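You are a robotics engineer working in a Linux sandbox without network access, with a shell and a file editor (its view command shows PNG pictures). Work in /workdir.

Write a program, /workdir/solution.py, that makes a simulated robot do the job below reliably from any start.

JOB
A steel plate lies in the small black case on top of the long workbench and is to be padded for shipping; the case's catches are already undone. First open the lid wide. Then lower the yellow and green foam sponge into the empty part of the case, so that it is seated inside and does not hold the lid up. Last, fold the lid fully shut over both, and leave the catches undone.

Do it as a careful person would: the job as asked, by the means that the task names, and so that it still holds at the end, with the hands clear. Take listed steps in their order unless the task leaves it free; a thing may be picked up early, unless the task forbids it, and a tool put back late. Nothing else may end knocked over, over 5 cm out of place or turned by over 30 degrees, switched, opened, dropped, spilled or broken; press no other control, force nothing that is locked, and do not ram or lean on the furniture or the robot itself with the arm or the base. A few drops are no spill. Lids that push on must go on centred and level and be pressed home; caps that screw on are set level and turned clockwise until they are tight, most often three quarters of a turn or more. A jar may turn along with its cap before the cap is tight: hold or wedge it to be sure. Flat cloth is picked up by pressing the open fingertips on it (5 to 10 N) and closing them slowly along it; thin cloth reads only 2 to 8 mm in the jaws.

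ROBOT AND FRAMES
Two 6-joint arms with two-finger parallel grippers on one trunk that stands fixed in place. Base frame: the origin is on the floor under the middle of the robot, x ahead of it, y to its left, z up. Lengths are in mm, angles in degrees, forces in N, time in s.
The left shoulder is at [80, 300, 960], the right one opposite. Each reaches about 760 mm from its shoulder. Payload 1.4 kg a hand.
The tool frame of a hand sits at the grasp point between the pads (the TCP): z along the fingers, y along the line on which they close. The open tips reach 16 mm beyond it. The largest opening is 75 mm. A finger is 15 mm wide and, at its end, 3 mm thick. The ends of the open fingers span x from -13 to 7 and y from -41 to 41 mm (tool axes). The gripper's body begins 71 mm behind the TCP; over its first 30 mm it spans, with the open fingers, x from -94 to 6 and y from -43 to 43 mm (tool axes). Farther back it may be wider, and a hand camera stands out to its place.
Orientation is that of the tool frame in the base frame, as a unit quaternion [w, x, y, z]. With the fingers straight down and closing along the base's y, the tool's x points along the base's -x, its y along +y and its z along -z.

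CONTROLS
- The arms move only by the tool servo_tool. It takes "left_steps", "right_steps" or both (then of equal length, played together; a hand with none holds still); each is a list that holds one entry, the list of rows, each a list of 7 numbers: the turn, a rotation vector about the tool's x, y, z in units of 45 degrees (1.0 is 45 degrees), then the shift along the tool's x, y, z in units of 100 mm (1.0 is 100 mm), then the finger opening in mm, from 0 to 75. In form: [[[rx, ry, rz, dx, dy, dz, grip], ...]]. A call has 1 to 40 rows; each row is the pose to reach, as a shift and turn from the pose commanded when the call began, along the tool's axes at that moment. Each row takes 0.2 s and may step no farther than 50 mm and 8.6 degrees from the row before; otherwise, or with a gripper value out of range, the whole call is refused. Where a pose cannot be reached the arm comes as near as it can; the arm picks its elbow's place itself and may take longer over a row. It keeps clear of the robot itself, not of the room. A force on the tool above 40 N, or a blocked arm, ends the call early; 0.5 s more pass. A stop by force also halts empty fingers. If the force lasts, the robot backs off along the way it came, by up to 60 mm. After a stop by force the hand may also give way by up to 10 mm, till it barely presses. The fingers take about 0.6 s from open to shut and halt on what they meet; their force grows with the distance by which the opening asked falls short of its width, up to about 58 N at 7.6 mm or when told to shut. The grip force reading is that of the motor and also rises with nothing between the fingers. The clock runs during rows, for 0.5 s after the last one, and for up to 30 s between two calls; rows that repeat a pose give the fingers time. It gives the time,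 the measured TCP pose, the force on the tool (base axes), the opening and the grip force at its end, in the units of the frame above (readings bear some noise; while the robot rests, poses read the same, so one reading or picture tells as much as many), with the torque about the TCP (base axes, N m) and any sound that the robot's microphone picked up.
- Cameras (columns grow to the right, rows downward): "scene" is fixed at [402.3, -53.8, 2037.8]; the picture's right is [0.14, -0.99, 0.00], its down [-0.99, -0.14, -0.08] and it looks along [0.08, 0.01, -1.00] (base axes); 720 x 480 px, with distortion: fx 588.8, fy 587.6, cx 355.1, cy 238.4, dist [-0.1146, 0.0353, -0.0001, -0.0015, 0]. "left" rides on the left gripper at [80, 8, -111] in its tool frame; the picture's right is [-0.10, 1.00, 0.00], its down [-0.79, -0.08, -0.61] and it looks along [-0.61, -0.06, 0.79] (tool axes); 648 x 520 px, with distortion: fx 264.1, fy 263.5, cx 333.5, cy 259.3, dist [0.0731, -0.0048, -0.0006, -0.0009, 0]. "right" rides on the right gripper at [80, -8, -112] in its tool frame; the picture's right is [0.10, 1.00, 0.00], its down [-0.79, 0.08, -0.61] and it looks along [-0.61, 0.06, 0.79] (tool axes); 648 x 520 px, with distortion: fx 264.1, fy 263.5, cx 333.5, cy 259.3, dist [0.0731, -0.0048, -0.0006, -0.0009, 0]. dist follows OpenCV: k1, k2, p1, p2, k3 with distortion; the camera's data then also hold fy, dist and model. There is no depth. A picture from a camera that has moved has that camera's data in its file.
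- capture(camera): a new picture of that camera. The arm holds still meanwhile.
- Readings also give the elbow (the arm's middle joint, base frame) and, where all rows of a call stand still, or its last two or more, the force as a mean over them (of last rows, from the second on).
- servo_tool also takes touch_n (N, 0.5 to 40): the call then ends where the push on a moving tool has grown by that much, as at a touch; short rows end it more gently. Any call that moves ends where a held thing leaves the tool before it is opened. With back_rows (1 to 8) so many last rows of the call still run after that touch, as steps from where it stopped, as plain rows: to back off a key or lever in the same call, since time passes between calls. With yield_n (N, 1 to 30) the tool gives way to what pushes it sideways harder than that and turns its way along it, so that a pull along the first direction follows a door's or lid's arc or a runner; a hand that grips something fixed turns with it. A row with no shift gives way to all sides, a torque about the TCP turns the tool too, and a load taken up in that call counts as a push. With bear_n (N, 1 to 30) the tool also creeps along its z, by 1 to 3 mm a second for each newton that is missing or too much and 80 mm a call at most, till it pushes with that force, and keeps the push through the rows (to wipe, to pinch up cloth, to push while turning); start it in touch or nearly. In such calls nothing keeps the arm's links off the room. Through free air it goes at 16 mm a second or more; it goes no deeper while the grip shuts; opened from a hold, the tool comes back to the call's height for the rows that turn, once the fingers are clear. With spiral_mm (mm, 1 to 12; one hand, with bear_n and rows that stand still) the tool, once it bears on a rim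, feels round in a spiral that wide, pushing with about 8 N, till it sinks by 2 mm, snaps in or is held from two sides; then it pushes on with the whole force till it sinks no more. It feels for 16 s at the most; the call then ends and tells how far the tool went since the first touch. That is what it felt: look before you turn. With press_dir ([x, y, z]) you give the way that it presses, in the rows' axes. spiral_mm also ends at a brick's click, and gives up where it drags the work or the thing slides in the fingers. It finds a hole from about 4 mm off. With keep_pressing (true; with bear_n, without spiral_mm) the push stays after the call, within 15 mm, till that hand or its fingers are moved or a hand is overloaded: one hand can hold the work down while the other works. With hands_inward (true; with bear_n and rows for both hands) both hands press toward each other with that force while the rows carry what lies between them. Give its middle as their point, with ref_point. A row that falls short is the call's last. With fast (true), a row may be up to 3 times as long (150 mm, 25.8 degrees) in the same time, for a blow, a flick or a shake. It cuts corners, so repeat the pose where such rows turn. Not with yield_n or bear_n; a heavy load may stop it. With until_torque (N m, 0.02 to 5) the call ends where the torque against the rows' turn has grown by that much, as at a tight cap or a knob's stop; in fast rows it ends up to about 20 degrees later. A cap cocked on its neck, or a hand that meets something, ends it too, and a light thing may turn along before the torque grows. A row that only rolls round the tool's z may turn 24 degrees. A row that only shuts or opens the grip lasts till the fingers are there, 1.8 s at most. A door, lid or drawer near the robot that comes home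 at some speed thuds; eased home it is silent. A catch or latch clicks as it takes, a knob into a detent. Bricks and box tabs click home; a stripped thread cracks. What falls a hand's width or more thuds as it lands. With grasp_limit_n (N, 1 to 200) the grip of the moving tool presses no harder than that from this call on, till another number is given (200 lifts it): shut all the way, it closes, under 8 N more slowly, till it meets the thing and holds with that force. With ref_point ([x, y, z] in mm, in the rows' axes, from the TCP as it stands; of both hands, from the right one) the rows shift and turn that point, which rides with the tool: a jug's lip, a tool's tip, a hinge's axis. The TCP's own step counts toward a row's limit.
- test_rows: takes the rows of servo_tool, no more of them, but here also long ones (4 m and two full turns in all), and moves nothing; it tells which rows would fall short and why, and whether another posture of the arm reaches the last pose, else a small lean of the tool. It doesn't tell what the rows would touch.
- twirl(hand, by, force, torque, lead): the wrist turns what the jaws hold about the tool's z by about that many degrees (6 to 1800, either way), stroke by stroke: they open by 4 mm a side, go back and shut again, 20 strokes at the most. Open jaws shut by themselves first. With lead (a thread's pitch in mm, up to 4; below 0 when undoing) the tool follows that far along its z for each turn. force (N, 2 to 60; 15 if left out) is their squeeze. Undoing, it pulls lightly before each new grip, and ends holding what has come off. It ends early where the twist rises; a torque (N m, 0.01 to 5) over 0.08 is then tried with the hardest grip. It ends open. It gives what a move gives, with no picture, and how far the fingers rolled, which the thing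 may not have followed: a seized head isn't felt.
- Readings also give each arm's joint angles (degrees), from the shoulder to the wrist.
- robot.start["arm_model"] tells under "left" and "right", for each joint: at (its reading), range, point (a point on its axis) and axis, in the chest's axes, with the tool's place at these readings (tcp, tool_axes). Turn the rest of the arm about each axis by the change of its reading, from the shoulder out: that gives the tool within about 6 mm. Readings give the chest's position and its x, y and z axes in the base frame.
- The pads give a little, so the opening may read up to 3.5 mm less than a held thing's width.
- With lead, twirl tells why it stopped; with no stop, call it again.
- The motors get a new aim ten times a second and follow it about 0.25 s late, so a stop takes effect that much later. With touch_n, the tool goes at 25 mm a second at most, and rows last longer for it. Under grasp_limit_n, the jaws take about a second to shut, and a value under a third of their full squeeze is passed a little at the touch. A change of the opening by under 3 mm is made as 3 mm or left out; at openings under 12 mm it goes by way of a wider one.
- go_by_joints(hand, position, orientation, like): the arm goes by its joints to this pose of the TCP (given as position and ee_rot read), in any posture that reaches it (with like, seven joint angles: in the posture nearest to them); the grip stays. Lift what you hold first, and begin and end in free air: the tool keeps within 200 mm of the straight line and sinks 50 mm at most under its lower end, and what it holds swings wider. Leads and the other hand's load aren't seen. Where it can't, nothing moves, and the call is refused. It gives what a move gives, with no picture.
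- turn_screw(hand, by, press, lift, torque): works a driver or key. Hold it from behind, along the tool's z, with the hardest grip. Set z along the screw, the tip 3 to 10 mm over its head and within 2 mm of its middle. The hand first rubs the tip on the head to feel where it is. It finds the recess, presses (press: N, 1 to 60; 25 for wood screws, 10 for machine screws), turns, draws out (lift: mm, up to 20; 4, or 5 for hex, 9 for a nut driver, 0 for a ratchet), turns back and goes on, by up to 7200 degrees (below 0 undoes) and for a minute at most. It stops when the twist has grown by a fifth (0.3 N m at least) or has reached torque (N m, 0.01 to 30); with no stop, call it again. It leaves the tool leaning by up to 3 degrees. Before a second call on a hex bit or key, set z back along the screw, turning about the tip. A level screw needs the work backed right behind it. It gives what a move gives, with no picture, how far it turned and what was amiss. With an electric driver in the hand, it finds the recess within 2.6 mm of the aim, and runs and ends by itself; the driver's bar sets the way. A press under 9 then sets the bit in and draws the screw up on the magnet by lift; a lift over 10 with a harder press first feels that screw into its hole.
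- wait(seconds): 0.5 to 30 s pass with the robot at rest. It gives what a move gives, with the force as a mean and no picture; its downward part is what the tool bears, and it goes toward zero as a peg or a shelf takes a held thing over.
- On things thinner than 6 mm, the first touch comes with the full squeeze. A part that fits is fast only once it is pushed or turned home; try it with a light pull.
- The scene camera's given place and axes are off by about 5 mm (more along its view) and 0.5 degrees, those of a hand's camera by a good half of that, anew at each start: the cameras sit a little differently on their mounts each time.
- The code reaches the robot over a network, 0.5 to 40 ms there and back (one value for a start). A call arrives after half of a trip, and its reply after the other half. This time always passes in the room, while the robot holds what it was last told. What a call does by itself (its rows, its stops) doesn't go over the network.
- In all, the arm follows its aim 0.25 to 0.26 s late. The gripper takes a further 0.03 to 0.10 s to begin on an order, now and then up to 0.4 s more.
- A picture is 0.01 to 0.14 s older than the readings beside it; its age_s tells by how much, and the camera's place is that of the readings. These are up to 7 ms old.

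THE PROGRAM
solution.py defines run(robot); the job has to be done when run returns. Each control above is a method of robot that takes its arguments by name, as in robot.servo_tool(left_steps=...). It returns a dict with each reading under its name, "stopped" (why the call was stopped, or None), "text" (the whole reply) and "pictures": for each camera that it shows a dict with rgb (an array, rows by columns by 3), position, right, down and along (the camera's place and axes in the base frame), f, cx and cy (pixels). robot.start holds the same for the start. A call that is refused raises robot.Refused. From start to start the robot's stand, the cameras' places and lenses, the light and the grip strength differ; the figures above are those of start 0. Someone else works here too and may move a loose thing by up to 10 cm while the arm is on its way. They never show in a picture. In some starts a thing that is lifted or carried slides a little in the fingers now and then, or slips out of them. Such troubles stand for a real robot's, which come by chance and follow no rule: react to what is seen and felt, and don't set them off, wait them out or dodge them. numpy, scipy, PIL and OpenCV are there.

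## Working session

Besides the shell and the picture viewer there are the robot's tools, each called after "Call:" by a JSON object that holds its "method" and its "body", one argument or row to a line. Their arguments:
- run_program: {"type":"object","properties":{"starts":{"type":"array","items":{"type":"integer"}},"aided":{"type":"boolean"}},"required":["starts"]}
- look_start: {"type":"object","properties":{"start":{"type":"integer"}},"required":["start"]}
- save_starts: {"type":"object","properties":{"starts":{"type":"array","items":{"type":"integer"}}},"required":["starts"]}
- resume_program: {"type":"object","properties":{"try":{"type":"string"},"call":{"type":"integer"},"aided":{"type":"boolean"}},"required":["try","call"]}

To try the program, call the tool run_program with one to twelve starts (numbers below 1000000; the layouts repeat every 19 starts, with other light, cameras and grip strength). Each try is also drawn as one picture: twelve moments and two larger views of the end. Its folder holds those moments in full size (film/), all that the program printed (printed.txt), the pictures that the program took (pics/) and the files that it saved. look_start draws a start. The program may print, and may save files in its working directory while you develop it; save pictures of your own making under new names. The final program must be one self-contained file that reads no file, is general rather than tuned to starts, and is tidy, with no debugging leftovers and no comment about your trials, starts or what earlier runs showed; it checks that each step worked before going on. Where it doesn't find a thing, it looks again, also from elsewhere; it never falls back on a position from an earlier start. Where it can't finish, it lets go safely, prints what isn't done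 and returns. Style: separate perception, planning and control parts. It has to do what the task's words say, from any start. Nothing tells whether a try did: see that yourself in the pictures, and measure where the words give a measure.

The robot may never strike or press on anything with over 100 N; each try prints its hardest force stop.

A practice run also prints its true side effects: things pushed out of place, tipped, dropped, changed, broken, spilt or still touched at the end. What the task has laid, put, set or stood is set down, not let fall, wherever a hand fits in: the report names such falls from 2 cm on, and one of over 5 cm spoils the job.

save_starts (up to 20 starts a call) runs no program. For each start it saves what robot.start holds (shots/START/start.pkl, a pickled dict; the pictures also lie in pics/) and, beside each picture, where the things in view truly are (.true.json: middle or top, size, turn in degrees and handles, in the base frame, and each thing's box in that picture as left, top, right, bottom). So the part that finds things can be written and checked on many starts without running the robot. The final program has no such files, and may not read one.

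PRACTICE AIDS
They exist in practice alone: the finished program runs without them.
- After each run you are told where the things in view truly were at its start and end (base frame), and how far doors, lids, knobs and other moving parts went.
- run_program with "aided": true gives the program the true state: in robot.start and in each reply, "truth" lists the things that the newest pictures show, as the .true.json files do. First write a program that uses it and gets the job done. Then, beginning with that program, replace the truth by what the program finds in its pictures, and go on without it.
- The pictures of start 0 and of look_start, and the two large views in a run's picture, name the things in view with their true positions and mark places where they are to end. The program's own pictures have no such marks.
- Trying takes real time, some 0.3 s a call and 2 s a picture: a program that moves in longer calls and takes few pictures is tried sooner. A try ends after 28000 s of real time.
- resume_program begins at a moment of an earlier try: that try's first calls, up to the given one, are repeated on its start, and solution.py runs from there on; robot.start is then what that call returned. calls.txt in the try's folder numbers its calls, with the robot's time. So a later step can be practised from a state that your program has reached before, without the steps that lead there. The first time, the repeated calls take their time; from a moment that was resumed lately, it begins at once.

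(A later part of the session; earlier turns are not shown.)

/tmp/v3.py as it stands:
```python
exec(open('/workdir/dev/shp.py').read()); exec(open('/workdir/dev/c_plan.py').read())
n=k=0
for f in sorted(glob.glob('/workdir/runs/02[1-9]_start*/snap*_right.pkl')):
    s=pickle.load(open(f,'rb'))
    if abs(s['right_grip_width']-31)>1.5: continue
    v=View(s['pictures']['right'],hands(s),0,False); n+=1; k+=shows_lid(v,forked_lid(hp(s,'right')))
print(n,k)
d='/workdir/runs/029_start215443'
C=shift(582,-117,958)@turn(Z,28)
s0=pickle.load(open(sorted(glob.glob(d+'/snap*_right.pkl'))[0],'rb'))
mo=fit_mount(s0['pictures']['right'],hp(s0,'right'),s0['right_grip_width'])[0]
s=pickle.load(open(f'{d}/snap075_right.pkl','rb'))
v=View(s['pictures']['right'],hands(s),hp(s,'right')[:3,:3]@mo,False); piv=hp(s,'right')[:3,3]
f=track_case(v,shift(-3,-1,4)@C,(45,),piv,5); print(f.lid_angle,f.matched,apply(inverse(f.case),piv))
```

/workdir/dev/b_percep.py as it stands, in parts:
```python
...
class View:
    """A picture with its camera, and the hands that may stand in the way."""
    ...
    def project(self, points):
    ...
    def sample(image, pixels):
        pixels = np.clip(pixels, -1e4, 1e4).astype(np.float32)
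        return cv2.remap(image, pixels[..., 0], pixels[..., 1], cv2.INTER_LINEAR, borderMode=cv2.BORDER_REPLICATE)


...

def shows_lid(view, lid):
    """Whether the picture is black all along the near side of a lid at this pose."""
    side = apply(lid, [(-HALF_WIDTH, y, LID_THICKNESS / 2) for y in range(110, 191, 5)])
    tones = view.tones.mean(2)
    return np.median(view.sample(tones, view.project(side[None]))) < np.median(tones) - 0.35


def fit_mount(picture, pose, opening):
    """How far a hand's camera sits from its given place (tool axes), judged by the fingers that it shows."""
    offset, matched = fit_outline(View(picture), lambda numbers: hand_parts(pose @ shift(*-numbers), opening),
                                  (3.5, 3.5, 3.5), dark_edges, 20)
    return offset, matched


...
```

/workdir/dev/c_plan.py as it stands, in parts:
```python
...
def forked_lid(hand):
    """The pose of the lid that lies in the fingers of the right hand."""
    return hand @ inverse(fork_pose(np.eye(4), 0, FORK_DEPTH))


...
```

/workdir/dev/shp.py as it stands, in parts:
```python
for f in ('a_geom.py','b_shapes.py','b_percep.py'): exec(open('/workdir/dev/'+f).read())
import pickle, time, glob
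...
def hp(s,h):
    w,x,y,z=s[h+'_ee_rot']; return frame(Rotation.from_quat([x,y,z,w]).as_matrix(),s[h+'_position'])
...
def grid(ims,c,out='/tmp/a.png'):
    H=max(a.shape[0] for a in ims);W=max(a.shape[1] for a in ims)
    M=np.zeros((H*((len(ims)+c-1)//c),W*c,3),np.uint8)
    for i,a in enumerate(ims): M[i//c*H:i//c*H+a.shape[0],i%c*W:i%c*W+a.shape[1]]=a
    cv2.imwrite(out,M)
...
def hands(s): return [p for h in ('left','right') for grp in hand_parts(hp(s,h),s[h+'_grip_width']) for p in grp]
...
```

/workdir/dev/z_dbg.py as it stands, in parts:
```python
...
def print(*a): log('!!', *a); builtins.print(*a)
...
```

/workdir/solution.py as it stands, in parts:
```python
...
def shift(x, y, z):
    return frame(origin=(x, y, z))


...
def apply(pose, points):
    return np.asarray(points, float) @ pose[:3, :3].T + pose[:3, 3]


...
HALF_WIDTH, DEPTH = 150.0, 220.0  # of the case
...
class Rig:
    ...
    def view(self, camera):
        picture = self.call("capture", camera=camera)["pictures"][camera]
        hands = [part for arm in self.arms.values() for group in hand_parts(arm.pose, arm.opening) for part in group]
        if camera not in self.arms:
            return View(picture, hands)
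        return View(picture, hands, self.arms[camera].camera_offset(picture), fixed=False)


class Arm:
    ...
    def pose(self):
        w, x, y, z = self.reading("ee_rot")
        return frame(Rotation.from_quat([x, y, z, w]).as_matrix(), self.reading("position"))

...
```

View /tmp/a.png

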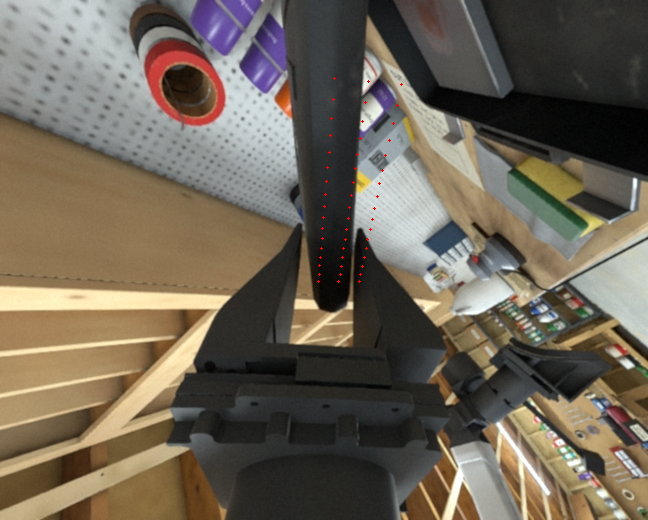

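```bash
cd /workdir/dev; python3 - <<'E'
p='b_percep.py'; s=open(p).read()
old=s[s.index('def shows_lid'):s.index('def fit_mount')]
new='''def shows_lid(view, lid):
    """Whether the picture shows a black strip along the near side of a lid that lies at about this pose."""
    strips = apply(lid, [[(-HALF_WIDTH, y, z) for y in range(100, 171, 5)] for z in (8, 12, 16, 20)])
    tones = view.tones.mean(2)
    return np.median(view.sample(tones, view.project(strips)), 1).min() < np.median(tones) - 0.45


'''
s=s.replace(old,new); open(p,'w').write(s)
E
cat > /tmp/v5.py <<'E'
exec(open('/workdir/dev/shp.py').read()); exec(open('/workdir/dev/c_plan.py').read())
P=[];N=[]
def val(view,lid):
    strips = apply(lid, [[(-HALF_WIDTH, y, z) for y in range(100, 171, 5)] for z in (8, 12, 16, 20)])
    tones = view.tones.mean(2)
    return np.median(view.sample(tones, view.project(strips)), 1).min() - np.median(tones)
for d in sorted(glob.glob('/workdir/runs/0[12][0-9]_start*')):
  fs=sorted(glob.glob(d+'/snap*_right.pkl'))
  if not fs: continue
  s0=pickle.load(open(fs[0],'rb')); mo=fit_mount(s0['pictures']['right'],hp(s0,'right'),s0['right_grip_width'])[0]
  for f in fs:
    s=pickle.load(open(f,'rb'))
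    if abs(s['right_grip_width']-31)>1.5 or 'right' not in s['pictures']: continue
    v=View(s['pictures']['right'],hands(s),hp(s,'right')[:3,:3]@mo,False); lid=forked_lid(hp(s,'right'))
    P.append(val(v,lid)); N.append(val(v,lid@shift(0,0,40)))
    if P[-1]>-.6: print(f,P[-1])
print(len(P),np.percentile(P,[0,50,99,100]),np.percentile(N,[0,1,50,100]))
E
python3 /tmp/v5.py; ./mkd.sh; awk 'length>120' ../solution.py; python3 -m pyflakes ../solution.py 2>/dev/null
```

```text
/workdir/runs/017_start5/snap073_right.pkl -0.35096502
/workdir/runs/017_start8/snap069_right.pkl -0.21897364
/workdir/runs/018_start12/snap078_right.pkl -0.5167389
/workdir/runs/018_start14/snap123_right.pkl -0.57458115
/workdir/runs/018_start15/snap076_right.pkl -0.26783466
/workdir/runs/018_start9/snap088_right.pkl -0.44356441
/workdir/runs/019_start16/snap073_right.pkl -0.4125285
/workdir/runs/019_start17/snap075_right.pkl -0.2887044
/workdir/runs/019_start21/snap072_right.pkl -0.51420355
/workdir/runs/019_start24/snap074_right.pkl -0.41890717
/workdir/runs/019_start25/snap075_right.pkl -0.5993185
/workdir/runs/019_start26/snap076_right.pkl -0.5608053
/workdir/runs/019_start27/snap075_right.pkl -0.527478
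301 [-1.71 -0.8  -0.35 -0.22] [-0.07 -0.06  0.06  0.51]
```

```bash
cd /workdir; cat > /tmp/v6.py <<'E'
exec(open('/workdir/dev/shp.py').read()); exec(open('/workdir/dev/c_plan.py').read())
ims=[]
for f in ('017_start8/snap069','018_start15/snap076','019_start17/snap075','019_start24/snap074'):
    s=pickle.load(open(f'/workdir/runs/{f}_right.pkl','rb'))
    v=View(s['pictures']['right'],hands(s),0,False); lid=forked_lid(hp(s,'right'))
    print(f,s['right_position'])
    P=apply(lid, [[(-HALF_WIDTH, y, z) for y in range(100, 171, 5)] for z in (8, 12, 16, 20)])
    im=v.rgb[...,::-1].copy()
    for q in v.project(P).reshape(-1,2): cv2.circle(im,tuple(q.astype(int)),1,(0,0,255),-1)
    ims.append(im)
grid(ims,2)
E
python3 /tmp/v6.py
```

```text
017_start8/snap069 [374.5, -2.0, 1036.2]
018_start15/snap076 [381.8, -6.3, 1026.1]
019_start17/snap075 [373.6, -12.3, 1025.5]
019_start24/snap074 [384.2, -9.2, 1016.8]
```

View /tmp/a.png

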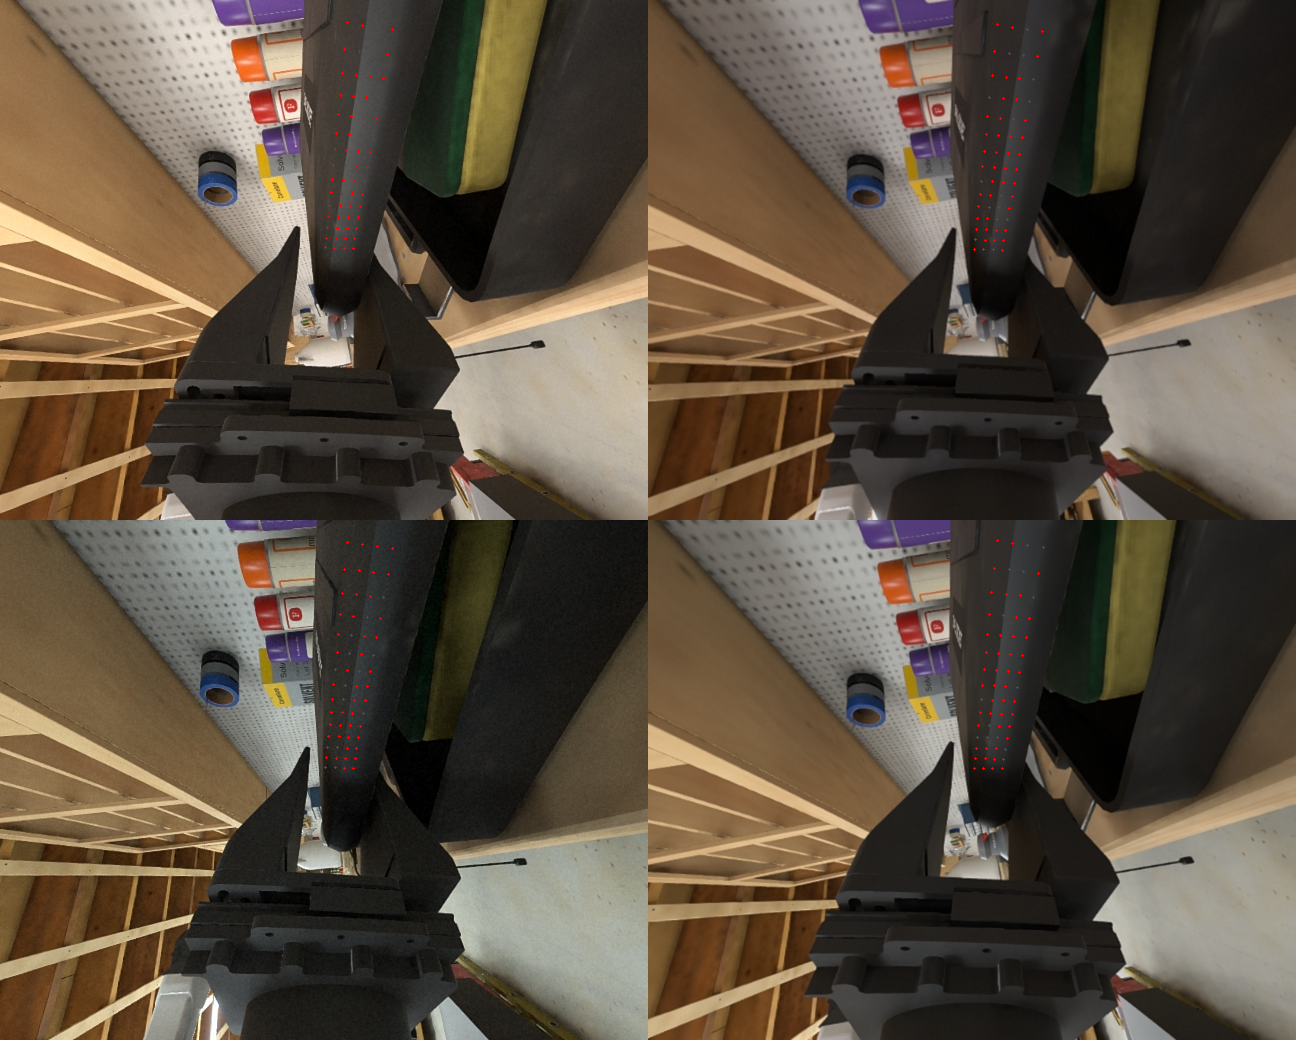

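```bash
cd /workdir; cat > /tmp/v7.py <<'E'
exec(open('/workdir/dev/shp.py').read()); exec(open('/workdir/dev/c_plan.py').read())
P=[];N=[];H=[]
def val(view,lid):
    strips = apply(lid, [[(-HALF_WIDTH, y, z) for y in range(100, 171, 5)] for z in (8, 12, 16, 20)])
    tones = view.tones.mean(2)
    return np.median(view.sample(tones, view.project(strips)), 1).min() - np.percentile(tones,[50,65,75,85])
for d in sorted(glob.glob('/workdir/runs/0[12][0-9]_start*')):
  fs=sorted(glob.glob(d+'/snap*_right.pkl'))
  for f in fs:
    s=pickle.load(open(f,'rb'))
    if abs(s['right_grip_width']-31)>1.5 or 'right' not in s['pictures']: continue
    v=View(s['pictures']['right'],hands(s),0,False); lid=forked_lid(hp(s,'right'))
    P.append(val(v,lid)); N.append(val(v,lid@shift(0,0,45))); H.append(s['right_position'][2]>1060)
P,N,H=map(np.array,(P,N,H))
print(len(P),H.sum()); print('lid, all',P.max(0),'high',P[H].max(0)); print('beside',N[H].min(0))
E
python3 /tmp/v7.py
```

```text
301 272
lid, all [-0.2  -0.5  -0.67 -0.9 ] high [-0.62 -0.76 -0.91 -1.06]
beside [-0.06 -0.24 -0.37 -0.58]
```

```bash
cd /workdir/dev; sed -i 's/\.min() < np.median(tones) - 0.45/.min() < np.percentile(tones, 65) - 0.45/' b_percep.py; sed -n '/def shows_lid/,/return/p' b_percep.py; ./mkd.sh; awk 'length>120' ../solution.py; python3 /tmp/v3.py | head -1; mkdir -p v4; cp *.py v4/; tail -20 ../solution.py
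```

```text
def shows_lid(view, lid):
    """Whether the picture shows a black strip along the near side of a lid that lies at about this pose."""
    strips = apply(lid, [[(-HALF_WIDTH, y, z) for y in range(100, 171, 5)] for z in (8, 12, 16, 20)])
    tones = view.tones.mean(2)
    return np.median(view.sample(tones, view.project(strips)), 1).min() < np.percentile(tones, 65) - 0.45
146 146
        left.glide(case @ above, within=3)
        left.glide(case @ beside, within=3)
        for pose in stroke:
            left.glide(case @ pose, step=4, tries=1)
        self.leave_sponge()


def run(robot):
    job = Job(robot)
    job.prepare()
    for _ in range(14):
        try:
            job.advance()
        except Trouble as trouble:
            print(f"Starting the step over: {trouble}.")
            job.clear_hands()
        if job.done:
            return
    job.clear_hands()
    print(f"Not done: {job.unfinished()}.")
```

Call:
{"method": "run_program", "body": {
  "starts": [402653,413158,428571,439204,451903,466920,478213,489331,503117,517729,528491,539087],
  "aided": false
}}

```text
start 402653: the program ran to its end; ended at 201 s after 83 calls; force stops 0; side effects: none; picture: runs/030_start402653/film.png
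truly, at the start (base frame, mm): small socket case lid middle [530.0, -20.0, 969.0], turned to -0.0 degrees (shut 0.0, open 105.0); sponge middle [420.0, 190.0, 936.0]; oily rag middle [468.0, 330.0, 924.0], its own corners [[563.0, 432.0, 923.0], [367.0, 426.0, 925.0], [372.0, 229.0, 924.0], [569.0, 232.0, 923.0]], 100% lying open; bench mat middle [442.0, -551.0, 920.0], its own corners [[574.0, -297.0, 923.0], [326.0, -297.0, 903.0], [327.0, -797.0, 892.0], [567.0, -798.0, 923.0]], 96% lying open; small socket case right catch middle [378.0, 54.0, 953.0], turned to 80.0 degrees (shut 0.0, open 80.0); small socket case left catch middle [553.0, 147.0, 953.0], turned to 80.0 degrees (shut 0.0, open 80.0); small socket case middle [521.0, -3.0, 939.0], turned -152.0 degrees; steel plate middle [591.0, 12.0, 931.0], turned -62.0 degrees; paper cut list middle [710.0, 360.0, 920.0], its own corners [[787.0, 519.0, 920.0], [575.0, 474.0, 920.0], [633.0, 201.0, 920.0], [845.0, 246.0, 920.0]], 100% lying open
truly, at the end (base frame, mm): small socket case lid middle [530.0, -20.0, 969.0], turned to -0.0 degrees (shut 0.0, open 105.0); sponge middle [464.0, -33.0, 941.0]; small socket case top [530.0, -20.0, 925.0], turned -152.0 degrees; oily rag middle [468.0, 330.0, 924.0], its own corners [[563.0, 432.0, 923.0], [367.0, 426.0, 925.0], [372.0, 229.0, 924.0], [569.0, 232.0, 923.0]], 100% lying open; bench mat middle [442.0, -551.0, 920.0], its own corners [[574.0, -297.0, 923.0], [326.0, -297.0, 903.0], [327.0, -797.0, 892.0], [567.0, -798.0, 923.0]], 96% lying open; small socket case right catch middle [378.0, 54.0, 953.0], turned to 80.0 degrees (shut 0.0, open 80.0); small socket case left catch middle [553.0, 147.0, 953.0], turned to 80.0 degrees (shut 0.0, open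 80.0); palm sander switch middle [520.0, 764.0, 1022.0], turned to -0.0 degrees (shut 0.0, open 50.0)
truly, parts that move: small socket case lid turns from 0 (shut) to 105 (open) degrees: -0 at the start, -0 to 105 on the way, -0 at the end; small socket case right catch turns from 0 (shut) to 80 (open) degrees: 80 at the start, 80 to 80 on the way, 80 at the end; small socket case left catch turns from 0 (shut) to 80 (open) degrees: 80 at the start, 80 to 80 on the way, 80 at the end; palm sander switch turns from 0 (shut) to 50 (open) degrees: -0 at the start, -0 to -0 on the way, -0 at the end

start 413158: the program ran to its end; ended at 152 s after 89 calls; force stops 0; side effects: none; picture: runs/030_start413158/film.png
truly, at the start (base frame, mm): small socket case lid middle [580.0, -70.0, 969.0], turned to -0.0 degrees (shut 0.0, open 105.0); sponge middle [470.0, 140.0, 936.0]; oily rag middle [518.0, 280.0, 924.0], its own corners [[613.0, 382.0, 923.0], [417.0, 376.0, 925.0], [422.0, 179.0, 924.0], [619.0, 182.0, 923.0]], 100% lying open; small socket case right catch middle [428.0, 4.0, 953.0], turned to 80.0 degrees (shut 0.0, open 80.0); bench mat middle [492.0, -601.0, 920.0], its own corners [[624.0, -347.0, 923.0], [376.0, -347.0, 903.0], [377.0, -847.0, 892.0], [617.0, -848.0, 923.0]], 96% lying open; small socket case middle [571.0, -53.0, 939.0], turned -152.0 degrees; small socket case left catch middle [603.0, 97.0, 953.0], turned to 80.0 degrees (shut 0.0, open 80.0); steel plate middle [641.0, -38.0, 931.0], turned -62.0 degrees; nailer case left catch middle [546.0, -181.0, 540.0], turned to -0.0 degrees (shut 0.0, open 80.0); nailer case right catch middle [546.0, -459.0, 540.0], turned to -0.0 degrees (shut 0.0, open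 80.0)
truly, at the end (base frame, mm): small socket case lid middle [580.0, -70.0, 969.0], turned to -0.0 degrees (shut 0.0, open 105.0); sponge middle [518.0, -68.0, 941.0]; small socket case top [580.0, -70.0, 925.0], turned -152.0 degrees; oily rag middle [518.0, 280.0, 924.0], its own corners [[613.0, 382.0, 923.0], [417.0, 376.0, 925.0], [422.0, 179.0, 924.0], [619.0, 182.0, 923.0]], 100% lying open; bench mat middle [492.0, -601.0, 920.0], its own corners [[624.0, -347.0, 923.0], [376.0, -347.0, 903.0], [377.0, -847.0, 892.0], [617.0, -848.0, 923.0]], 96% lying open; small socket case right catch middle [428.0, 4.0, 953.0], turned to 80.0 degrees (shut 0.0, open 80.0); palm sander switch middle [570.0, 714.0, 1022.0], turned to -0.0 degrees (shut 0.0, open 50.0); small socket case left catch middle [603.0, 97.0, 953.0], turned to 80.0 degrees (shut 0.0, open 80.0)
truly, parts that move: small socket case lid turns from 0 (shut) to 105 (open) degrees: -0 at the start, -0 to 105 on the way, -0 at the end; small socket case right catch turns from 0 (shut) to 80 (open) degrees: 80 at the start, 80 to 80 on the way, 80 at the end; small socket case left catch turns from 0 (shut) to 80 (open) degrees: 80 at the start, 80 to 80 on the way, 80 at the end; nailer case left catch turns from 0 (shut) to 80 (open) degrees: -0 at the start, -0 to -0 on the way, -0 at the end; nailer case right catch turns from 0 (shut) to 80 (open) degrees: -0 at the start, -0 to -0 on the way, -0 at the end; palm sander switch turns from 0 (shut) to 50 (open) degrees: -0 at the start, -0 to -0 on the way, -0 at the end

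start 428571: the program ran to its end; ended at 152 s after 87 calls; force stops 0; side effects: none; picture: runs/030_start428571/film.png
truly, at the start (base frame, mm): small socket case lid middle [580.0, -120.0, 969.0], turned to -0.0 degrees (shut 0.0, open 105.0); sponge middle [470.0, 90.0, 936.0]; oily rag middle [518.0, 230.0, 924.0], its own corners [[613.0, 332.0, 923.0], [417.0, 326.0, 925.0], [422.0, 129.0, 924.0], [619.0, 132.0, 923.0]], 100% lying open; small socket case right catch middle [428.0, -46.0, 953.0], turned to 80.0 degrees (shut 0.0, open 80.0); small socket case middle [571.0, -103.0, 939.0], turned -152.0 degrees; small socket case left catch middle [603.0, 47.0, 953.0], turned to 80.0 degrees (shut 0.0, open 80.0); bench mat middle [492.0, -651.0, 920.0], its own corners [[624.0, -397.0, 923.0], [376.0, -397.0, 903.0], [377.0, -897.0, 892.0], [617.0, -898.0, 923.0]], 96% lying open; nailer case left catch middle [546.0, -231.0, 540.0], turned to -0.0 degrees (shut 0.0, open 80.0)
truly, at the end (base frame, mm): small socket case lid middle [580.0, -120.0, 969.0], turned to -0.0 degrees (shut 0.0, open 105.0); sponge middle [520.0, -125.0, 941.0]; small socket case top [580.0, -120.0, 925.0], turned -152.0 degrees; oily rag middle [518.0, 230.0, 924.0], its own corners [[613.0, 332.0, 923.0], [417.0, 326.0, 925.0], [422.0, 129.0, 924.0], [619.0, 132.0, 923.0]], 100% lying open; bench mat middle [492.0, -651.0, 920.0], its own corners [[624.0, -397.0, 923.0], [376.0, -397.0, 903.0], [377.0, -897.0, 892.0], [617.0, -898.0, 923.0]], 96% lying open; small socket case right catch middle [428.0, -46.0, 953.0], turned to 80.0 degrees (shut 0.0, open 80.0); small socket case middle [571.0, -103.0, 939.0], turned -152.0 degrees; palm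 sander middle [540.0, 746.0, 998.0], turned 20.0 degrees; sander pad middle [551.0, 721.0, 930.0], turned to 0.0 degrees (shut 0.0, open 360.0)
truly, parts that move: small socket case lid turns from 0 (shut) to 105 (open) degrees: -0 at the start, -0 to 105 on the way, -0 at the end; small socket case right catch turns from 0 (shut) to 80 (open) degrees: 80 at the start, 80 to 80 on the way, 80 at the end; small socket case left catch turns from 0 (shut) to 80 (open) degrees: 80 at the start, 80 to 80 on the way, 80 at the end; nailer case left catch turns from 0 (shut) to 80 (open) degrees: -0 at the start, -0 to -0 on the way, -0 at the end; sander pad turns from 0 (shut) to 360 (open) degrees: 0 at the start, 0 to 0 on the way, 0 at the end; palm sander switch turns from 0 (shut) to 50 (open) degrees: -0 at the start, -0 to -0 on the way, -0 at the end

start 439204: the program ran to its end; ended at 152 s after 88 calls; force stops 0; side effects: none; picture: runs/030_start439204/film.png
truly, at the start (base frame, mm): small socket case lid middle [580.0, -70.0, 969.0], turned to -0.0 degrees (shut 0.0, open 105.0); sponge middle [470.0, 140.0, 936.0]; oily rag middle [518.0, 280.0, 924.0], its own corners [[613.0, 382.0, 923.0], [417.0, 376.0, 925.0], [422.0, 179.0, 924.0], [619.0, 182.0, 923.0]], 100% lying open; small socket case right catch middle [428.0, 4.0, 953.0], turned to 80.0 degrees (shut 0.0, open 80.0); bench mat middle [492.0, -601.0, 920.0], its own corners [[624.0, -347.0, 923.0], [376.0, -347.0, 903.0], [377.0, -847.0, 892.0], [617.0, -848.0, 923.0]], 96% lying open; small socket case middle [571.0, -53.0, 939.0], turned -152.0 degrees; small socket case left catch middle [603.0, 97.0, 953.0], turned to 80.0 degrees (shut 0.0, open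 80.0); steel plate middle [641.0, -38.0, 931.0], turned -62.0 degrees; nailer case left catch middle [546.0, -181.0, 540.0], turned to -0.0 degrees (shut 0.0, open 80.0); nailer case right catch middle [546.0, -459.0, 540.0], turned to -0.0 degrees (shut 0.0, open 80.0)
truly, at the end (base frame, mm): small socket case lid middle [580.0, -70.0, 969.0], turned to -0.0 degrees (shut 0.0, open 105.0); sponge middle [519.0, -74.0, 941.0]; small socket case top [580.0, -70.0, 925.0], turned -152.0 degrees; oily rag middle [518.0, 280.0, 924.0], its own corners [[613.0, 382.0, 923.0], [417.0, 376.0, 925.0], [422.0, 179.0, 924.0], [619.0, 182.0, 923.0]], 100% lying open; bench mat middle [492.0, -601.0, 920.0], its own corners [[624.0, -347.0, 923.0], [376.0, -347.0, 903.0], [378.0, -847.0, 892.0], [617.0, -848.0, 923.0]], 96% lying open; small socket case right catch middle [428.0, 4.0, 953.0], turned to 80.0 degrees (shut 0.0, open 80.0); palm sander switch middle [570.0, 714.0, 1022.0], turned to -0.0 degrees (shut 0.0, open 50.0)
truly, parts that move: small socket case lid turns from 0 (shut) to 105 (open) degrees: -0 at the start, -0 to 105 on the way, -0 at the end; small socket case right catch turns from 0 (shut) to 80 (open) degrees: 80 at the start, 80 to 80 on the way, 80 at the end; small socket case left catch turns from 0 (shut) to 80 (open) degrees: 80 at the start, 80 to 80 on the way, 80 at the end; nailer case left catch turns from 0 (shut) to 80 (open) degrees: -0 at the start, -0 to -0 on the way, -0 at the end; nailer case right catch turns from 0 (shut) to 80 (open) degrees: -0 at the start, -0 to -0 on the way, -0 at the end; palm sander switch turns from 0 (shut) to 50 (open) degrees: -0 at the start, -0 to -0 on the way, -0 at the end

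start 451903: the program ran to its end; ended at 147 s after 85 calls; force stops 0; side effects: none; picture: runs/030_start451903/film.png
truly, at the start (base frame, mm): small socket case lid middle [580.0, -120.0, 969.0], turned to -0.0 degrees (shut 0.0, open 105.0); sponge middle [470.0, 90.0, 936.0]; oily rag middle [518.0, 230.0, 924.0], its own corners [[613.0, 332.0, 923.0], [417.0, 326.0, 925.0], [422.0, 129.0, 924.0], [619.0, 132.0, 923.0]], 100% lying open; small socket case right catch middle [428.0, -46.0, 953.0], turned to 80.0 degrees (shut 0.0, open 80.0); small socket case middle [571.0, -103.0, 939.0], turned -152.0 degrees; bench mat middle [492.0, -651.0, 920.0], its own corners [[624.0, -397.0, 923.0], [376.0, -397.0, 903.0], [377.0, -897.0, 892.0], [617.0, -898.0, 923.0]], 96% lying open; small socket case left catch middle [603.0, 47.0, 953.0], turned to 80.0 degrees (shut 0.0, open 80.0); steel plate middle [641.0, -88.0, 931.0], turned -62.0 degrees; nailer case left catch middle [546.0, -231.0, 540.0], turned to -0.0 degrees (shut 0.0, open 80.0)
truly, at the end (base frame, mm): small socket case lid middle [580.0, -120.0, 969.0], turned to -0.0 degrees (shut 0.0, open 105.0); sponge middle [517.0, -123.0, 941.0]; small socket case top [580.0, -120.0, 925.0], turned -152.0 degrees; oily rag middle [518.0, 230.0, 924.0], its own corners [[613.0, 332.0, 923.0], [417.0, 326.0, 925.0], [422.0, 129.0, 924.0], [619.0, 132.0, 923.0]], 100% lying open; bench mat middle [492.0, -651.0, 920.0], its own corners [[624.0, -397.0, 923.0], [376.0, -397.0, 903.0], [377.0, -897.0, 892.0], [617.0, -898.0, 923.0]], 96% lying open; small socket case right catch middle [428.0, -46.0, 953.0], turned to 80.0 degrees (shut 0.0, open 80.0); palm sander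 switch middle [570.0, 664.0, 1022.0], turned to -0.0 degrees (shut 0.0, open 50.0); small socket case middle [571.0, -103.0, 939.0], turned -152.0 degrees; palm sander middle [540.0, 746.0, 998.0], turned 20.0 degrees; sander pad middle [551.0, 721.0, 930.0], turned to 0.0 degrees (shut 0.0, open 360.0)
truly, parts that move: small socket case lid turns from 0 (shut) to 105 (open) degrees: -0 at the start, -0 to 105 on the way, -0 at the end; small socket case right catch turns from 0 (shut) to 80 (open) degrees: 80 at the start, 80 to 80 on the way, 80 at the end; small socket case left catch turns from 0 (shut) to 80 (open) degrees: 80 at the start, 80 to 80 on the way, 80 at the end; nailer case left catch turns from 0 (shut) to 80 (open) degrees: -0 at the start, -0 to -0 on the way, -0 at the end; palm sander switch turns from 0 (shut) to 50 (open) degrees: -0 at the start, -0 to -0 on the way, -0 at the end; sander pad turns from 0 (shut) to 360 (open) degrees: 0 at the start, 0 to 0 on the way, 0 at the end

start 466920: the program ran to its end; ended at 145 s after 86 calls; force stops 0; side effects: none; picture: runs/030_start466920/film.png
truly, at the start (base frame, mm): small socket case lid middle [530.0, -20.0, 969.0], turned to -0.0 degrees (shut 0.0, open 105.0); sponge middle [420.0, 190.0, 936.0]; oily rag middle [468.0, 330.0, 924.0], its own corners [[563.0, 432.0, 923.0], [367.0, 426.0, 925.0], [372.0, 229.0, 924.0], [569.0, 232.0, 923.0]], 100% lying open; bench mat middle [442.0, -551.0, 920.0], its own corners [[574.0, -297.0, 923.0], [326.0, -297.0, 903.0], [327.0, -797.0, 892.0], [567.0, -798.0, 923.0]], 96% lying open; small socket case right catch middle [378.0, 54.0, 953.0], turned to 80.0 degrees (shut 0.0, open 80.0); small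 socket case left catch middle [553.0, 147.0, 953.0], turned to 80.0 degrees (shut 0.0, open 80.0); small socket case middle [521.0, -3.0, 939.0], turned -152.0 degrees; paper cut list middle [710.0, 360.0, 920.0], its own corners [[787.0, 519.0, 920.0], [575.0, 474.0, 920.0], [633.0, 201.0, 920.0], [845.0, 246.0, 920.0]], 100% lying open
truly, at the end (base frame, mm): small socket case lid middle [530.0, -20.0, 969.0], turned to -0.0 degrees (shut 0.0, open 105.0); sponge middle [469.0, -20.0, 941.0]; small socket case top [530.0, -20.0, 925.0], turned -152.0 degrees; oily rag middle [468.0, 330.0, 924.0], its own corners [[563.0, 432.0, 923.0], [367.0, 426.0, 925.0], [372.0, 229.0, 924.0], [569.0, 232.0, 923.0]], 100% lying open; bench mat middle [442.0, -551.0, 920.0], its own corners [[574.0, -297.0, 923.0], [326.0, -297.0, 903.0], [327.0, -797.0, 892.0], [567.0, -798.0, 923.0]], 96% lying open; small socket case right catch middle [378.0, 54.0, 953.0], turned to 80.0 degrees (shut 0.0, open 80.0); small socket case left catch middle [553.0, 147.0, 953.0], turned to 80.0 degrees (shut 0.0, open 80.0)
truly, parts that move: small socket case lid turns from 0 (shut) to 105 (open) degrees: -0 at the start, -0 to 105 on the way, -0 at the end; small socket case right catch turns from 0 (shut) to 80 (open) degrees: 80 at the start, 80 to 80 on the way, 80 at the end; small socket case left catch turns from 0 (shut) to 80 (open) degrees: 80 at the start, 80 to 80 on the way, 80 at the end; palm sander switch turns from 0 (shut) to 50 (open) degrees: -0 at the start, -0 to -0 on the way, -0 at the end

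start 478213: the program ran to its end; ended at 140 s after 84 calls; force stops 0; side effects: none; picture: runs/030_start478213/film.png
truly, at the start (base frame, mm): small socket case lid middle [530.0, -20.0, 969.0], turned to -0.0 degrees (shut 0.0, open 105.0); sponge middle [420.0, 190.0, 936.0]; oily rag middle [468.0, 330.0, 924.0], its own corners [[563.0, 432.0, 923.0], [367.0, 426.0, 925.0], [372.0, 229.0, 924.0], [569.0, 232.0, 923.0]], 100% lying open; bench mat middle [442.0, -551.0, 920.0], its own corners [[574.0, -297.0, 923.0], [326.0, -297.0, 903.0], [327.0, -797.0, 892.0], [567.0, -798.0, 923.0]], 96% lying open; small socket case right catch middle [378.0, 54.0, 953.0], turned to 80.0 degrees (shut 0.0, open 80.0); small socket case left catch middle [553.0, 147.0, 953.0], turned to 80.0 degrees (shut 0.0, open 80.0); small socket case middle [521.0, -3.0, 939.0], turned -152.0 degrees; paper cut list middle [710.0, 360.0, 920.0], its own corners [[787.0, 519.0, 920.0], [575.0, 474.0, 920.0], [633.0, 201.0, 920.0], [845.0, 246.0, 920.0]], 100% lying open
truly, at the end (base frame, mm): small socket case lid middle [530.0, -20.0, 969.0], turned to -0.0 degrees (shut 0.0, open 105.0); sponge middle [460.0, -29.0, 941.0]; small socket case top [530.0, -20.0, 925.0], turned -152.0 degrees; oily rag middle [468.0, 330.0, 924.0], its own corners [[563.0, 432.0, 923.0], [367.0, 426.0, 925.0], [372.0, 229.0, 924.0], [569.0, 232.0, 923.0]], 100% lying open; bench mat middle [442.0, -551.0, 920.0], its own corners [[574.0, -297.0, 923.0], [326.0, -297.0, 903.0], [327.0, -797.0, 892.0], [567.0, -798.0, 923.0]], 96% lying open; small socket case right catch middle [378.0, 54.0, 953.0], turned to 80.0 degrees (shut 0.0, open 80.0); small socket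 case left catch middle [553.0, 147.0, 953.0], turned to 80.0 degrees (shut 0.0, open 80.0)
truly, parts that move: small socket case lid turns from 0 (shut) to 105 (open) degrees: -0 at the start, -0 to 105 on the way, -0 at the end; small socket case right catch turns from 0 (shut) to 80 (open) degrees: 80 at the start, 80 to 80 on the way, 80 at the end; small socket case left catch turns from 0 (shut) to 80 (open) degrees: 80 at the start, 80 to 80 on the way, 80 at the end; palm sander switch turns from 0 (shut) to 50 (open) degrees: -0 at the start, -0 to -0 on the way, -0 at the end

start 489331: the program ran to its end; ended at 146 s after 87 calls; force stops 0; side effects: none; picture: runs/030_start489331/film.png
truly, at the start (base frame, mm): small socket case lid middle [530.0, -20.0, 969.0], turned to -0.0 degrees (shut 0.0, open 105.0); sponge middle [420.0, 190.0, 936.0]; oily rag middle [468.0, 330.0, 924.0], its own corners [[563.0, 432.0, 923.0], [367.0, 426.0, 925.0], [372.0, 229.0, 924.0], [569.0, 232.0, 923.0]], 100% lying open; bench mat middle [442.0, -551.0, 920.0], its own corners [[574.0, -297.0, 923.0], [326.0, -297.0, 903.0], [327.0, -797.0, 892.0], [567.0, -798.0, 923.0]], 96% lying open; small socket case right catch middle [378.0, 54.0, 953.0], turned to 80.0 degrees (shut 0.0, open 80.0); small socket case left catch middle [553.0, 147.0, 953.0], turned to 80.0 degrees (shut 0.0, open 80.0); small socket case middle [521.0, -3.0, 939.0], turned -152.0 degrees; paper cut list middle [710.0, 360.0, 920.0], its own corners [[787.0, 519.0, 920.0], [575.0, 474.0, 920.0], [633.0, 201.0, 920.0], [845.0, 246.0, 920.0]], 100% lying open
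truly, at the end (base frame, mm): small socket case lid middle [530.0, -20.0, 969.0], turned to -0.0 degrees (shut 0.0, open 105.0); sponge middle [459.0, -30.0, 941.0]; small socket case top [530.0, -20.0, 925.0], turned -152.0 degrees; oily rag middle [468.0, 330.0, 924.0], its own corners [[563.0, 432.0, 923.0], [367.0, 426.0, 925.0], [372.0, 229.0, 924.0], [569.0, 232.0, 923.0]], 100% lying open; bench mat middle [442.0, -551.0, 920.0], its own corners [[574.0, -297.0, 923.0], [326.0, -297.0, 903.0], [327.0, -797.0, 892.0], [567.0, -798.0, 923.0]], 96% lying open; small socket case right catch middle [378.0, 54.0, 953.0], turned to 80.0 degrees (shut 0.0, open 80.0); small socket case left catch middle [553.0, 147.0, 953.0], turned to 80.0 degrees (shut 0.0, open 80.0)
truly, parts that move: small socket case lid turns from 0 (shut) to 105 (open) degrees: -0 at the start, -0 to 105 on the way, -0 at the end; small socket case right catch turns from 0 (shut) to 80 (open) degrees: 80 at the start, 80 to 80 on the way, 80 at the end; small socket case left catch turns from 0 (shut) to 80 (open) degrees: 80 at the start, 80 to 80 on the way, 80 at the end; palm sander switch turns from 0 (shut) to 50 (open) degrees: -0 at the start, -0 to -0 on the way, -0 at the end

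start 503117: the program ran to its end; ended at 144 s after 86 calls; force stops 0; side effects: none; picture: runs/030_start503117/film.png
truly, at the start (base frame, mm): small socket case lid middle [530.0, -20.0, 969.0], turned to -0.0 degrees (shut 0.0, open 105.0); sponge middle [420.0, 190.0, 936.0]; oily rag middle [468.0, 330.0, 924.0], its own corners [[563.0, 432.0, 923.0], [367.0, 426.0, 925.0], [372.0, 229.0, 924.0], [569.0, 232.0, 923.0]], 100% lying open; bench mat middle [442.0, -551.0, 920.0], its own corners [[574.0, -297.0, 923.0], [326.0, -297.0, 903.0], [327.0, -797.0, 892.0], [567.0, -798.0, 923.0]], 96% lying open; small socket case right catch middle [378.0, 54.0, 953.0], turned to 80.0 degrees (shut 0.0, open 80.0); small socket case left catch middle [553.0, 147.0, 953.0], turned to 80.0 degrees (shut 0.0, open 80.0); small socket case middle [521.0, -3.0, 939.0], turned -152.0 degrees; paper cut list middle [710.0, 360.0, 920.0], its own corners [[787.0, 519.0, 920.0], [575.0, 474.0, 920.0], [633.0, 201.0, 920.0], [845.0, 246.0, 920.0]], 100% lying open
truly, at the end (base frame, mm): small socket case lid middle [530.0, -20.0, 969.0], turned to -0.0 degrees (shut 0.0, open 105.0); sponge middle [460.0, -27.0, 941.0]; small socket case top [530.0, -20.0, 925.0], turned -152.0 degrees; oily rag middle [468.0, 330.0, 924.0], its own corners [[563.0, 432.0, 923.0], [367.0, 426.0, 925.0], [372.0, 229.0, 924.0], [569.0, 232.0, 923.0]], 100% lying open; bench mat middle [442.0, -551.0, 920.0], its own corners [[574.0, -297.0, 923.0], [326.0, -297.0, 903.0], [327.0, -797.0, 892.0], [567.0, -798.0, 923.0]], 96% lying open; small socket case right catch middle [378.0, 54.0, 953.0], turned to 80.0 degrees (shut 0.0, open 80.0); small socket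 case left catch middle [553.0, 147.0, 953.0], turned to 80.0 degrees (shut 0.0, open 80.0); palm sander switch middle [520.0, 764.0, 1022.0], turned to -0.0 degrees (shut 0.0, open 50.0)
truly, parts that move: small socket case lid turns from 0 (shut) to 105 (open) degrees: -0 at the start, -0 to 105 on the way, -0 at the end; small socket case right catch turns from 0 (shut) to 80 (open) degrees: 80 at the start, 80 to 80 on the way, 80 at the end; small socket case left catch turns from 0 (shut) to 80 (open) degrees: 80 at the start, 80 to 80 on the way, 80 at the end; palm sander switch turns from 0 (shut) to 50 (open) degrees: -0 at the start, -0 to -0 on the way, -0 at the end

start 517729: the program ran to its end; ended at 144 s after 85 calls; force stops 0; side effects: none; picture: runs/030_start517729/film.png
truly, at the start (base frame, mm): small socket case lid middle [530.0, -20.0, 969.0], turned to -0.0 degrees (shut 0.0, open 105.0); sponge middle [420.0, 190.0, 936.0]; oily rag middle [468.0, 330.0, 924.0], its own corners [[563.0, 432.0, 923.0], [367.0, 426.0, 925.0], [372.0, 229.0, 924.0], [569.0, 232.0, 923.0]], 100% lying open; bench mat middle [442.0, -551.0, 920.0], its own corners [[574.0, -297.0, 923.0], [326.0, -297.0, 903.0], [327.0, -797.0, 892.0], [567.0, -798.0, 923.0]], 96% lying open; small socket case right catch middle [378.0, 54.0, 953.0], turned to 80.0 degrees (shut 0.0, open 80.0); small socket case left catch middle [553.0, 147.0, 953.0], turned to 80.0 degrees (shut 0.0, open 80.0); small socket case middle [521.0, -3.0, 939.0], turned -152.0 degrees; paper cut list middle [710.0, 360.0, 920.0], its own corners [[787.0, 519.0, 920.0], [575.0, 474.0, 920.0], [633.0, 201.0, 920.0], [845.0, 246.0, 920.0]], 100% lying open
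truly, at the end (base frame, mm): small socket case lid middle [530.0, -20.0, 969.0], turned to -0.0 degrees (shut 0.0, open 105.0); sponge middle [460.0, -26.0, 941.0]; small socket case top [530.0, -20.0, 925.0], turned -152.0 degrees; oily rag middle [468.0, 330.0, 924.0], its own corners [[563.0, 432.0, 923.0], [367.0, 426.0, 925.0], [372.0, 229.0, 924.0], [569.0, 232.0, 923.0]], 100% lying open; bench mat middle [442.0, -551.0, 920.0], its own corners [[574.0, -297.0, 923.0], [326.0, -297.0, 903.0], [327.0, -797.0, 892.0], [567.0, -798.0, 923.0]], 96% lying open; small socket case right catch middle [378.0, 54.0, 953.0], turned to 80.0 degrees (shut 0.0, open 80.0); small socket case left catch middle [553.0, 147.0, 953.0], turned to 80.0 degrees (shut 0.0, open 80.0)
truly, parts that move: small socket case lid turns from 0 (shut) to 105 (open) degrees: -0 at the start, -0 to 105 on the way, -0 at the end; small socket case right catch turns from 0 (shut) to 80 (open) degrees: 80 at the start, 80 to 80 on the way, 80 at the end; small socket case left catch turns from 0 (shut) to 80 (open) degrees: 80 at the start, 80 to 80 on the way, 80 at the end; palm sander switch turns from 0 (shut) to 50 (open) degrees: -0 at the start, -0 to -0 on the way, -0 at the end

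start 528491: the program ran to its end; ended at 321 s after 164 calls; force stops 0; side effects: none; picture: runs/030_start528491/film.png
truly, at the start (base frame, mm): small socket case lid middle [580.0, -70.0, 969.0], turned to -0.0 degrees (shut 0.0, open 105.0); sponge middle [470.0, 140.0, 936.0]; oily rag middle [518.0, 280.0, 924.0], its own corners [[613.0, 382.0, 923.0], [417.0, 376.0, 925.0], [422.0, 179.0, 924.0], [619.0, 182.0, 923.0]], 100% lying open; small socket case right catch middle [428.0, 4.0, 953.0], turned to 80.0 degrees (shut 0.0, open 80.0); bench mat middle [492.0, -601.0, 920.0], its own corners [[624.0, -347.0, 923.0], [376.0, -347.0, 903.0], [377.0, -847.0, 892.0], [617.0, -848.0, 923.0]], 96% lying open; small socket case middle [571.0, -53.0, 939.0], turned -152.0 degrees; small socket case left catch middle [603.0, 97.0, 953.0], turned to 80.0 degrees (shut 0.0, open 80.0); nailer case left catch middle [546.0, -181.0, 540.0], turned to -0.0 degrees (shut 0.0, open 80.0); nailer case right catch middle [546.0, -459.0, 540.0], turned to -0.0 degrees (shut 0.0, open 80.0)
truly, at the end (base frame, mm): small socket case lid middle [580.0, -70.0, 969.0], turned to -0.0 degrees (shut 0.0, open 105.0); sponge middle [513.0, -85.0, 941.0]; small socket case top [580.0, -70.0, 925.0], turned -152.0 degrees; oily rag middle [518.0, 280.0, 924.0], its own corners [[613.0, 382.0, 923.0], [417.0, 376.0, 925.0], [422.0, 179.0, 924.0], [619.0, 182.0, 923.0]], 100% lying open; bench mat middle [492.0, -601.0, 920.0], its own corners [[624.0, -347.0, 923.0], [376.0, -347.0, 903.0], [377.0, -847.0, 892.0], [617.0, -848.0, 923.0]], 96% lying open; small socket case right catch middle [429.0, 4.0, 953.0], turned to 80.0 degrees (shut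 0.0, open 80.0)
truly, parts that move: small socket case lid turns from 0 (shut) to 105 (open) degrees: -0 at the start, -0 to 105 on the way, -0 at the end; small socket case right catch turns from 0 (shut) to 80 (open) degrees: 80 at the start, 80 to 80 on the way, 80 at the end; small socket case left catch turns from 0 (shut) to 80 (open) degrees: 80 at the start, 80 to 80 on the way, 80 at the end; nailer case left catch turns from 0 (shut) to 80 (open) degrees: -0 at the start, -0 to -0 on the way, -0 at the end; nailer case right catch turns from 0 (shut) to 80 (open) degrees: -0 at the start, -0 to -0 on the way, -0 at the end; palm sander switch turns from 0 (shut) to 50 (open) degrees: -0 at the start, -0 to -0 on the way, -0 at the end
Starting the step over: something is in the left hand's way.
Starting the step over: something is in the left hand's way.
Starting the step over: something is in the left hand's way.
Starting the step over: something is in the left hand's way.
Starting the step over: something is in the left hand's way.

start 539087: the program ran to its end; ended at 151 s after 88 calls; force stops 0; side effects: none; picture: runs/030_start539087/film.png
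truly, at the start (base frame, mm): small socket case lid middle [580.0, -70.0, 969.0], turned to -0.0 degrees (shut 0.0, open 105.0); sponge middle [470.0, 140.0, 936.0]; oily rag middle [518.0, 280.0, 924.0], its own corners [[613.0, 382.0, 923.0], [417.0, 376.0, 925.0], [422.0, 179.0, 924.0], [619.0, 182.0, 923.0]], 100% lying open; small socket case right catch middle [428.0, 4.0, 953.0], turned to 80.0 degrees (shut 0.0, open 80.0); bench mat middle [492.0, -601.0, 920.0], its own corners [[624.0, -347.0, 923.0], [376.0, -347.0, 903.0], [377.0, -847.0, 892.0], [617.0, -848.0, 923.0]], 96% lying open; small socket case middle [571.0, -53.0, 939.0], turned -152.0 degrees; small socket case left catch middle [603.0, 97.0, 953.0], turned to 80.0 degrees (shut 0.0, open 80.0); steel plate middle [641.0, -38.0, 931.0], turned -62.0 degrees; nailer case left catch middle [546.0, -181.0, 540.0], turned to -0.0 degrees (shut 0.0, open 80.0); nailer case right catch middle [546.0, -459.0, 540.0], turned to -0.0 degrees (shut 0.0, open 80.0)
truly, at the end (base frame, mm): small socket case lid middle [580.0, -70.0, 969.0], turned to -0.0 degrees (shut 0.0, open 105.0); sponge middle [521.0, -74.0, 941.0]; small socket case top [580.0, -70.0, 925.0], turned -152.0 degrees; oily rag middle [518.0, 280.0, 924.0], its own corners [[613.0, 382.0, 923.0], [417.0, 376.0, 925.0], [422.0, 179.0, 924.0], [619.0, 182.0, 923.0]], 100% lying open; bench mat middle [492.0, -601.0, 920.0], its own corners [[624.0, -347.0, 923.0], [376.0, -347.0, 903.0], [378.0, -847.0, 892.0], [617.0, -848.0, 923.0]], 96% lying open; small socket case right catch middle [428.0, 4.0, 953.0], turned to 80.0 degrees (shut 0.0, open 80.0); palm sander switch middle [570.0, 714.0, 1022.0], turned to -0.0 degrees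 (shut 0.0, open 50.0)
truly, parts that move: small socket case lid turns from 0 (shut) to 105 (open) degrees: -0 at the start, -0 to 105 on the way, -0 at the end; small socket case right catch turns from 0 (shut) to 80 (open) degrees: 80 at the start, 80 to 80 on the way, 80 at the end; small socket case left catch turns from 0 (shut) to 80 (open) degrees: 80 at the start, 80 to 80 on the way, 80 at the end; nailer case left catch turns from 0 (shut) to 80 (open) degrees: -0 at the start, -0 to -0 on the way, -0 at the end; nailer case right catch turns from 0 (shut) to 80 (open) degrees: -0 at the start, -0 to -0 on the way, -0 at the end; palm sander switch turns from 0 (shut) to 50 (open) degrees: -0 at the start, -0 to -0 on the way, -0 at the end
```

```bash
cd /workdir; ls runs/030_start528491 runs/030_start528491/pics | head -30; cut -c1-200 runs/030_start528491/calls.txt | sed -n 1,110p
```

```text
runs/030_start528491:
calls.txt
film
film.png
pics
printed.txt
solution.py

runs/030_start528491/pics:
000_left.json
000_left.png
000_right.json
000_right.png
000_scene.json
000_scene.png
003_left.json
003_left.png
007_right.json
007_right.png
008_scene.json
008_scene.png
012_right.json
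012_right.png
015_left.json
015_left.png
018_left.json
018_left.png
029_scene.json
029_scene.png
033_right.json
1 2.5 s servo_tool
2 4.0 s servo_tool
3 4.0 s capture
4 6.5 s servo_tool
5 8.1 s servo_tool
6 8.1 s capture
7 8.2 s capture
8 14.3 s servo_tool
9 16.0 s servo_tool
10 16.0 s capture
11 19.9 s servo_tool
12 19.9 s capture
13 26.0 s servo_tool
14 26.0 s capture
15 28.4 s servo_tool
16 30.3 s servo_tool
17 31.2 s servo_tool
18 33.1 s servo_tool
19 37.0 s servo_tool
20 38.8 s servo_tool
21 43.3 s servo_tool
22 43.3 s capture
23 48.2 s servo_tool
24 49.7 s servo_tool
25 49.7 s capture
26 53.6 s servo_tool
27 53.6 s capture
28 60.2 s servo_tool
29 60.2 s capture
30 62.4 s servo_tool
31 64.5 s servo_tool
32 65.5 s servo_tool
33 67.4 s servo_tool
34 71.1 s servo_tool
35 72.8 s servo_tool
36 77.4 s servo_tool
37 77.4 s capture
38 82.4 s servo_tool
39 84.1 s servo_tool
40 84.1 s capture
41 88.0 s servo_tool
42 88.0 s capture
43 94.3 s servo_tool
44 94.3 s capture
45 95.6 s servo_tool
46 97.3 s servo_tool
47 98.0 s servo_tool
48 99.8 s servo_tool
49 103.7 s servo_tool
50 105.4 s servo_tool
51 110.0 s servo_tool
52 110.0 s capture
53 115.0 s servo_tool
54 116.5 s servo_tool
55 116.5 s capture
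56 120.4 s servo_tool
57 120.4 s capture
58 126.6 s servo_tool
59 126.6 s capture
60 128.8 s servo_tool
61 130.7 s servo_tool
62 131.6 s servo_tool
63 133.5 s servo_tool
64 137.5 s servo_tool
65 139.4 s servo_tool
66 143.9 s servo_tool
67 143.9 s capture
68 149.1 s servo_tool
69 150.6 s servo_tool
70 150.6 s capture
71 154.5 s servo_tool
72 154.5 s capture
73 160.2 s servo_tool
74 160.2 s capture
75 163.0 s servo_tool
76 165.1 s servo_tool
77 166.0 s servo_tool
78 168.0 s servo_tool
79 172.0 s servo_tool
80 173.7 s servo_tool
81 178.3 s servo_tool
82 178.3 s capture
83 183.3 s servo_tool
84 185.1 s servo_tool
85 185.1 s capture
86 188.9 s servo_tool
87 188.9 s capture
88 194.5 s servo_tool
89 194.5 s capture
90 196.5 s servo_tool
91 198.0 s servo_tool
92 198.9 s servo_tool
93 199.8 s servo_tool
94 200.7 s servo_tool
95 202.9 s servo_tool
96 205.2 s servo_tool
97 208.7 s servo_tool
98 208.7 s capture
99 211.1 s servo_tool
100 212.1 s servo_tool
101 212.1 s capture
102 214.7 s servo_tool
103 215.6 s servo_tool
104 218.3 s servo_tool
105 222.1 s servo_tool
106 226.0 s servo_tool
107 226.0 s capture
108 230.2 s servo_tool
109 230.2 s capture
110 235.2 s servo_tool
```

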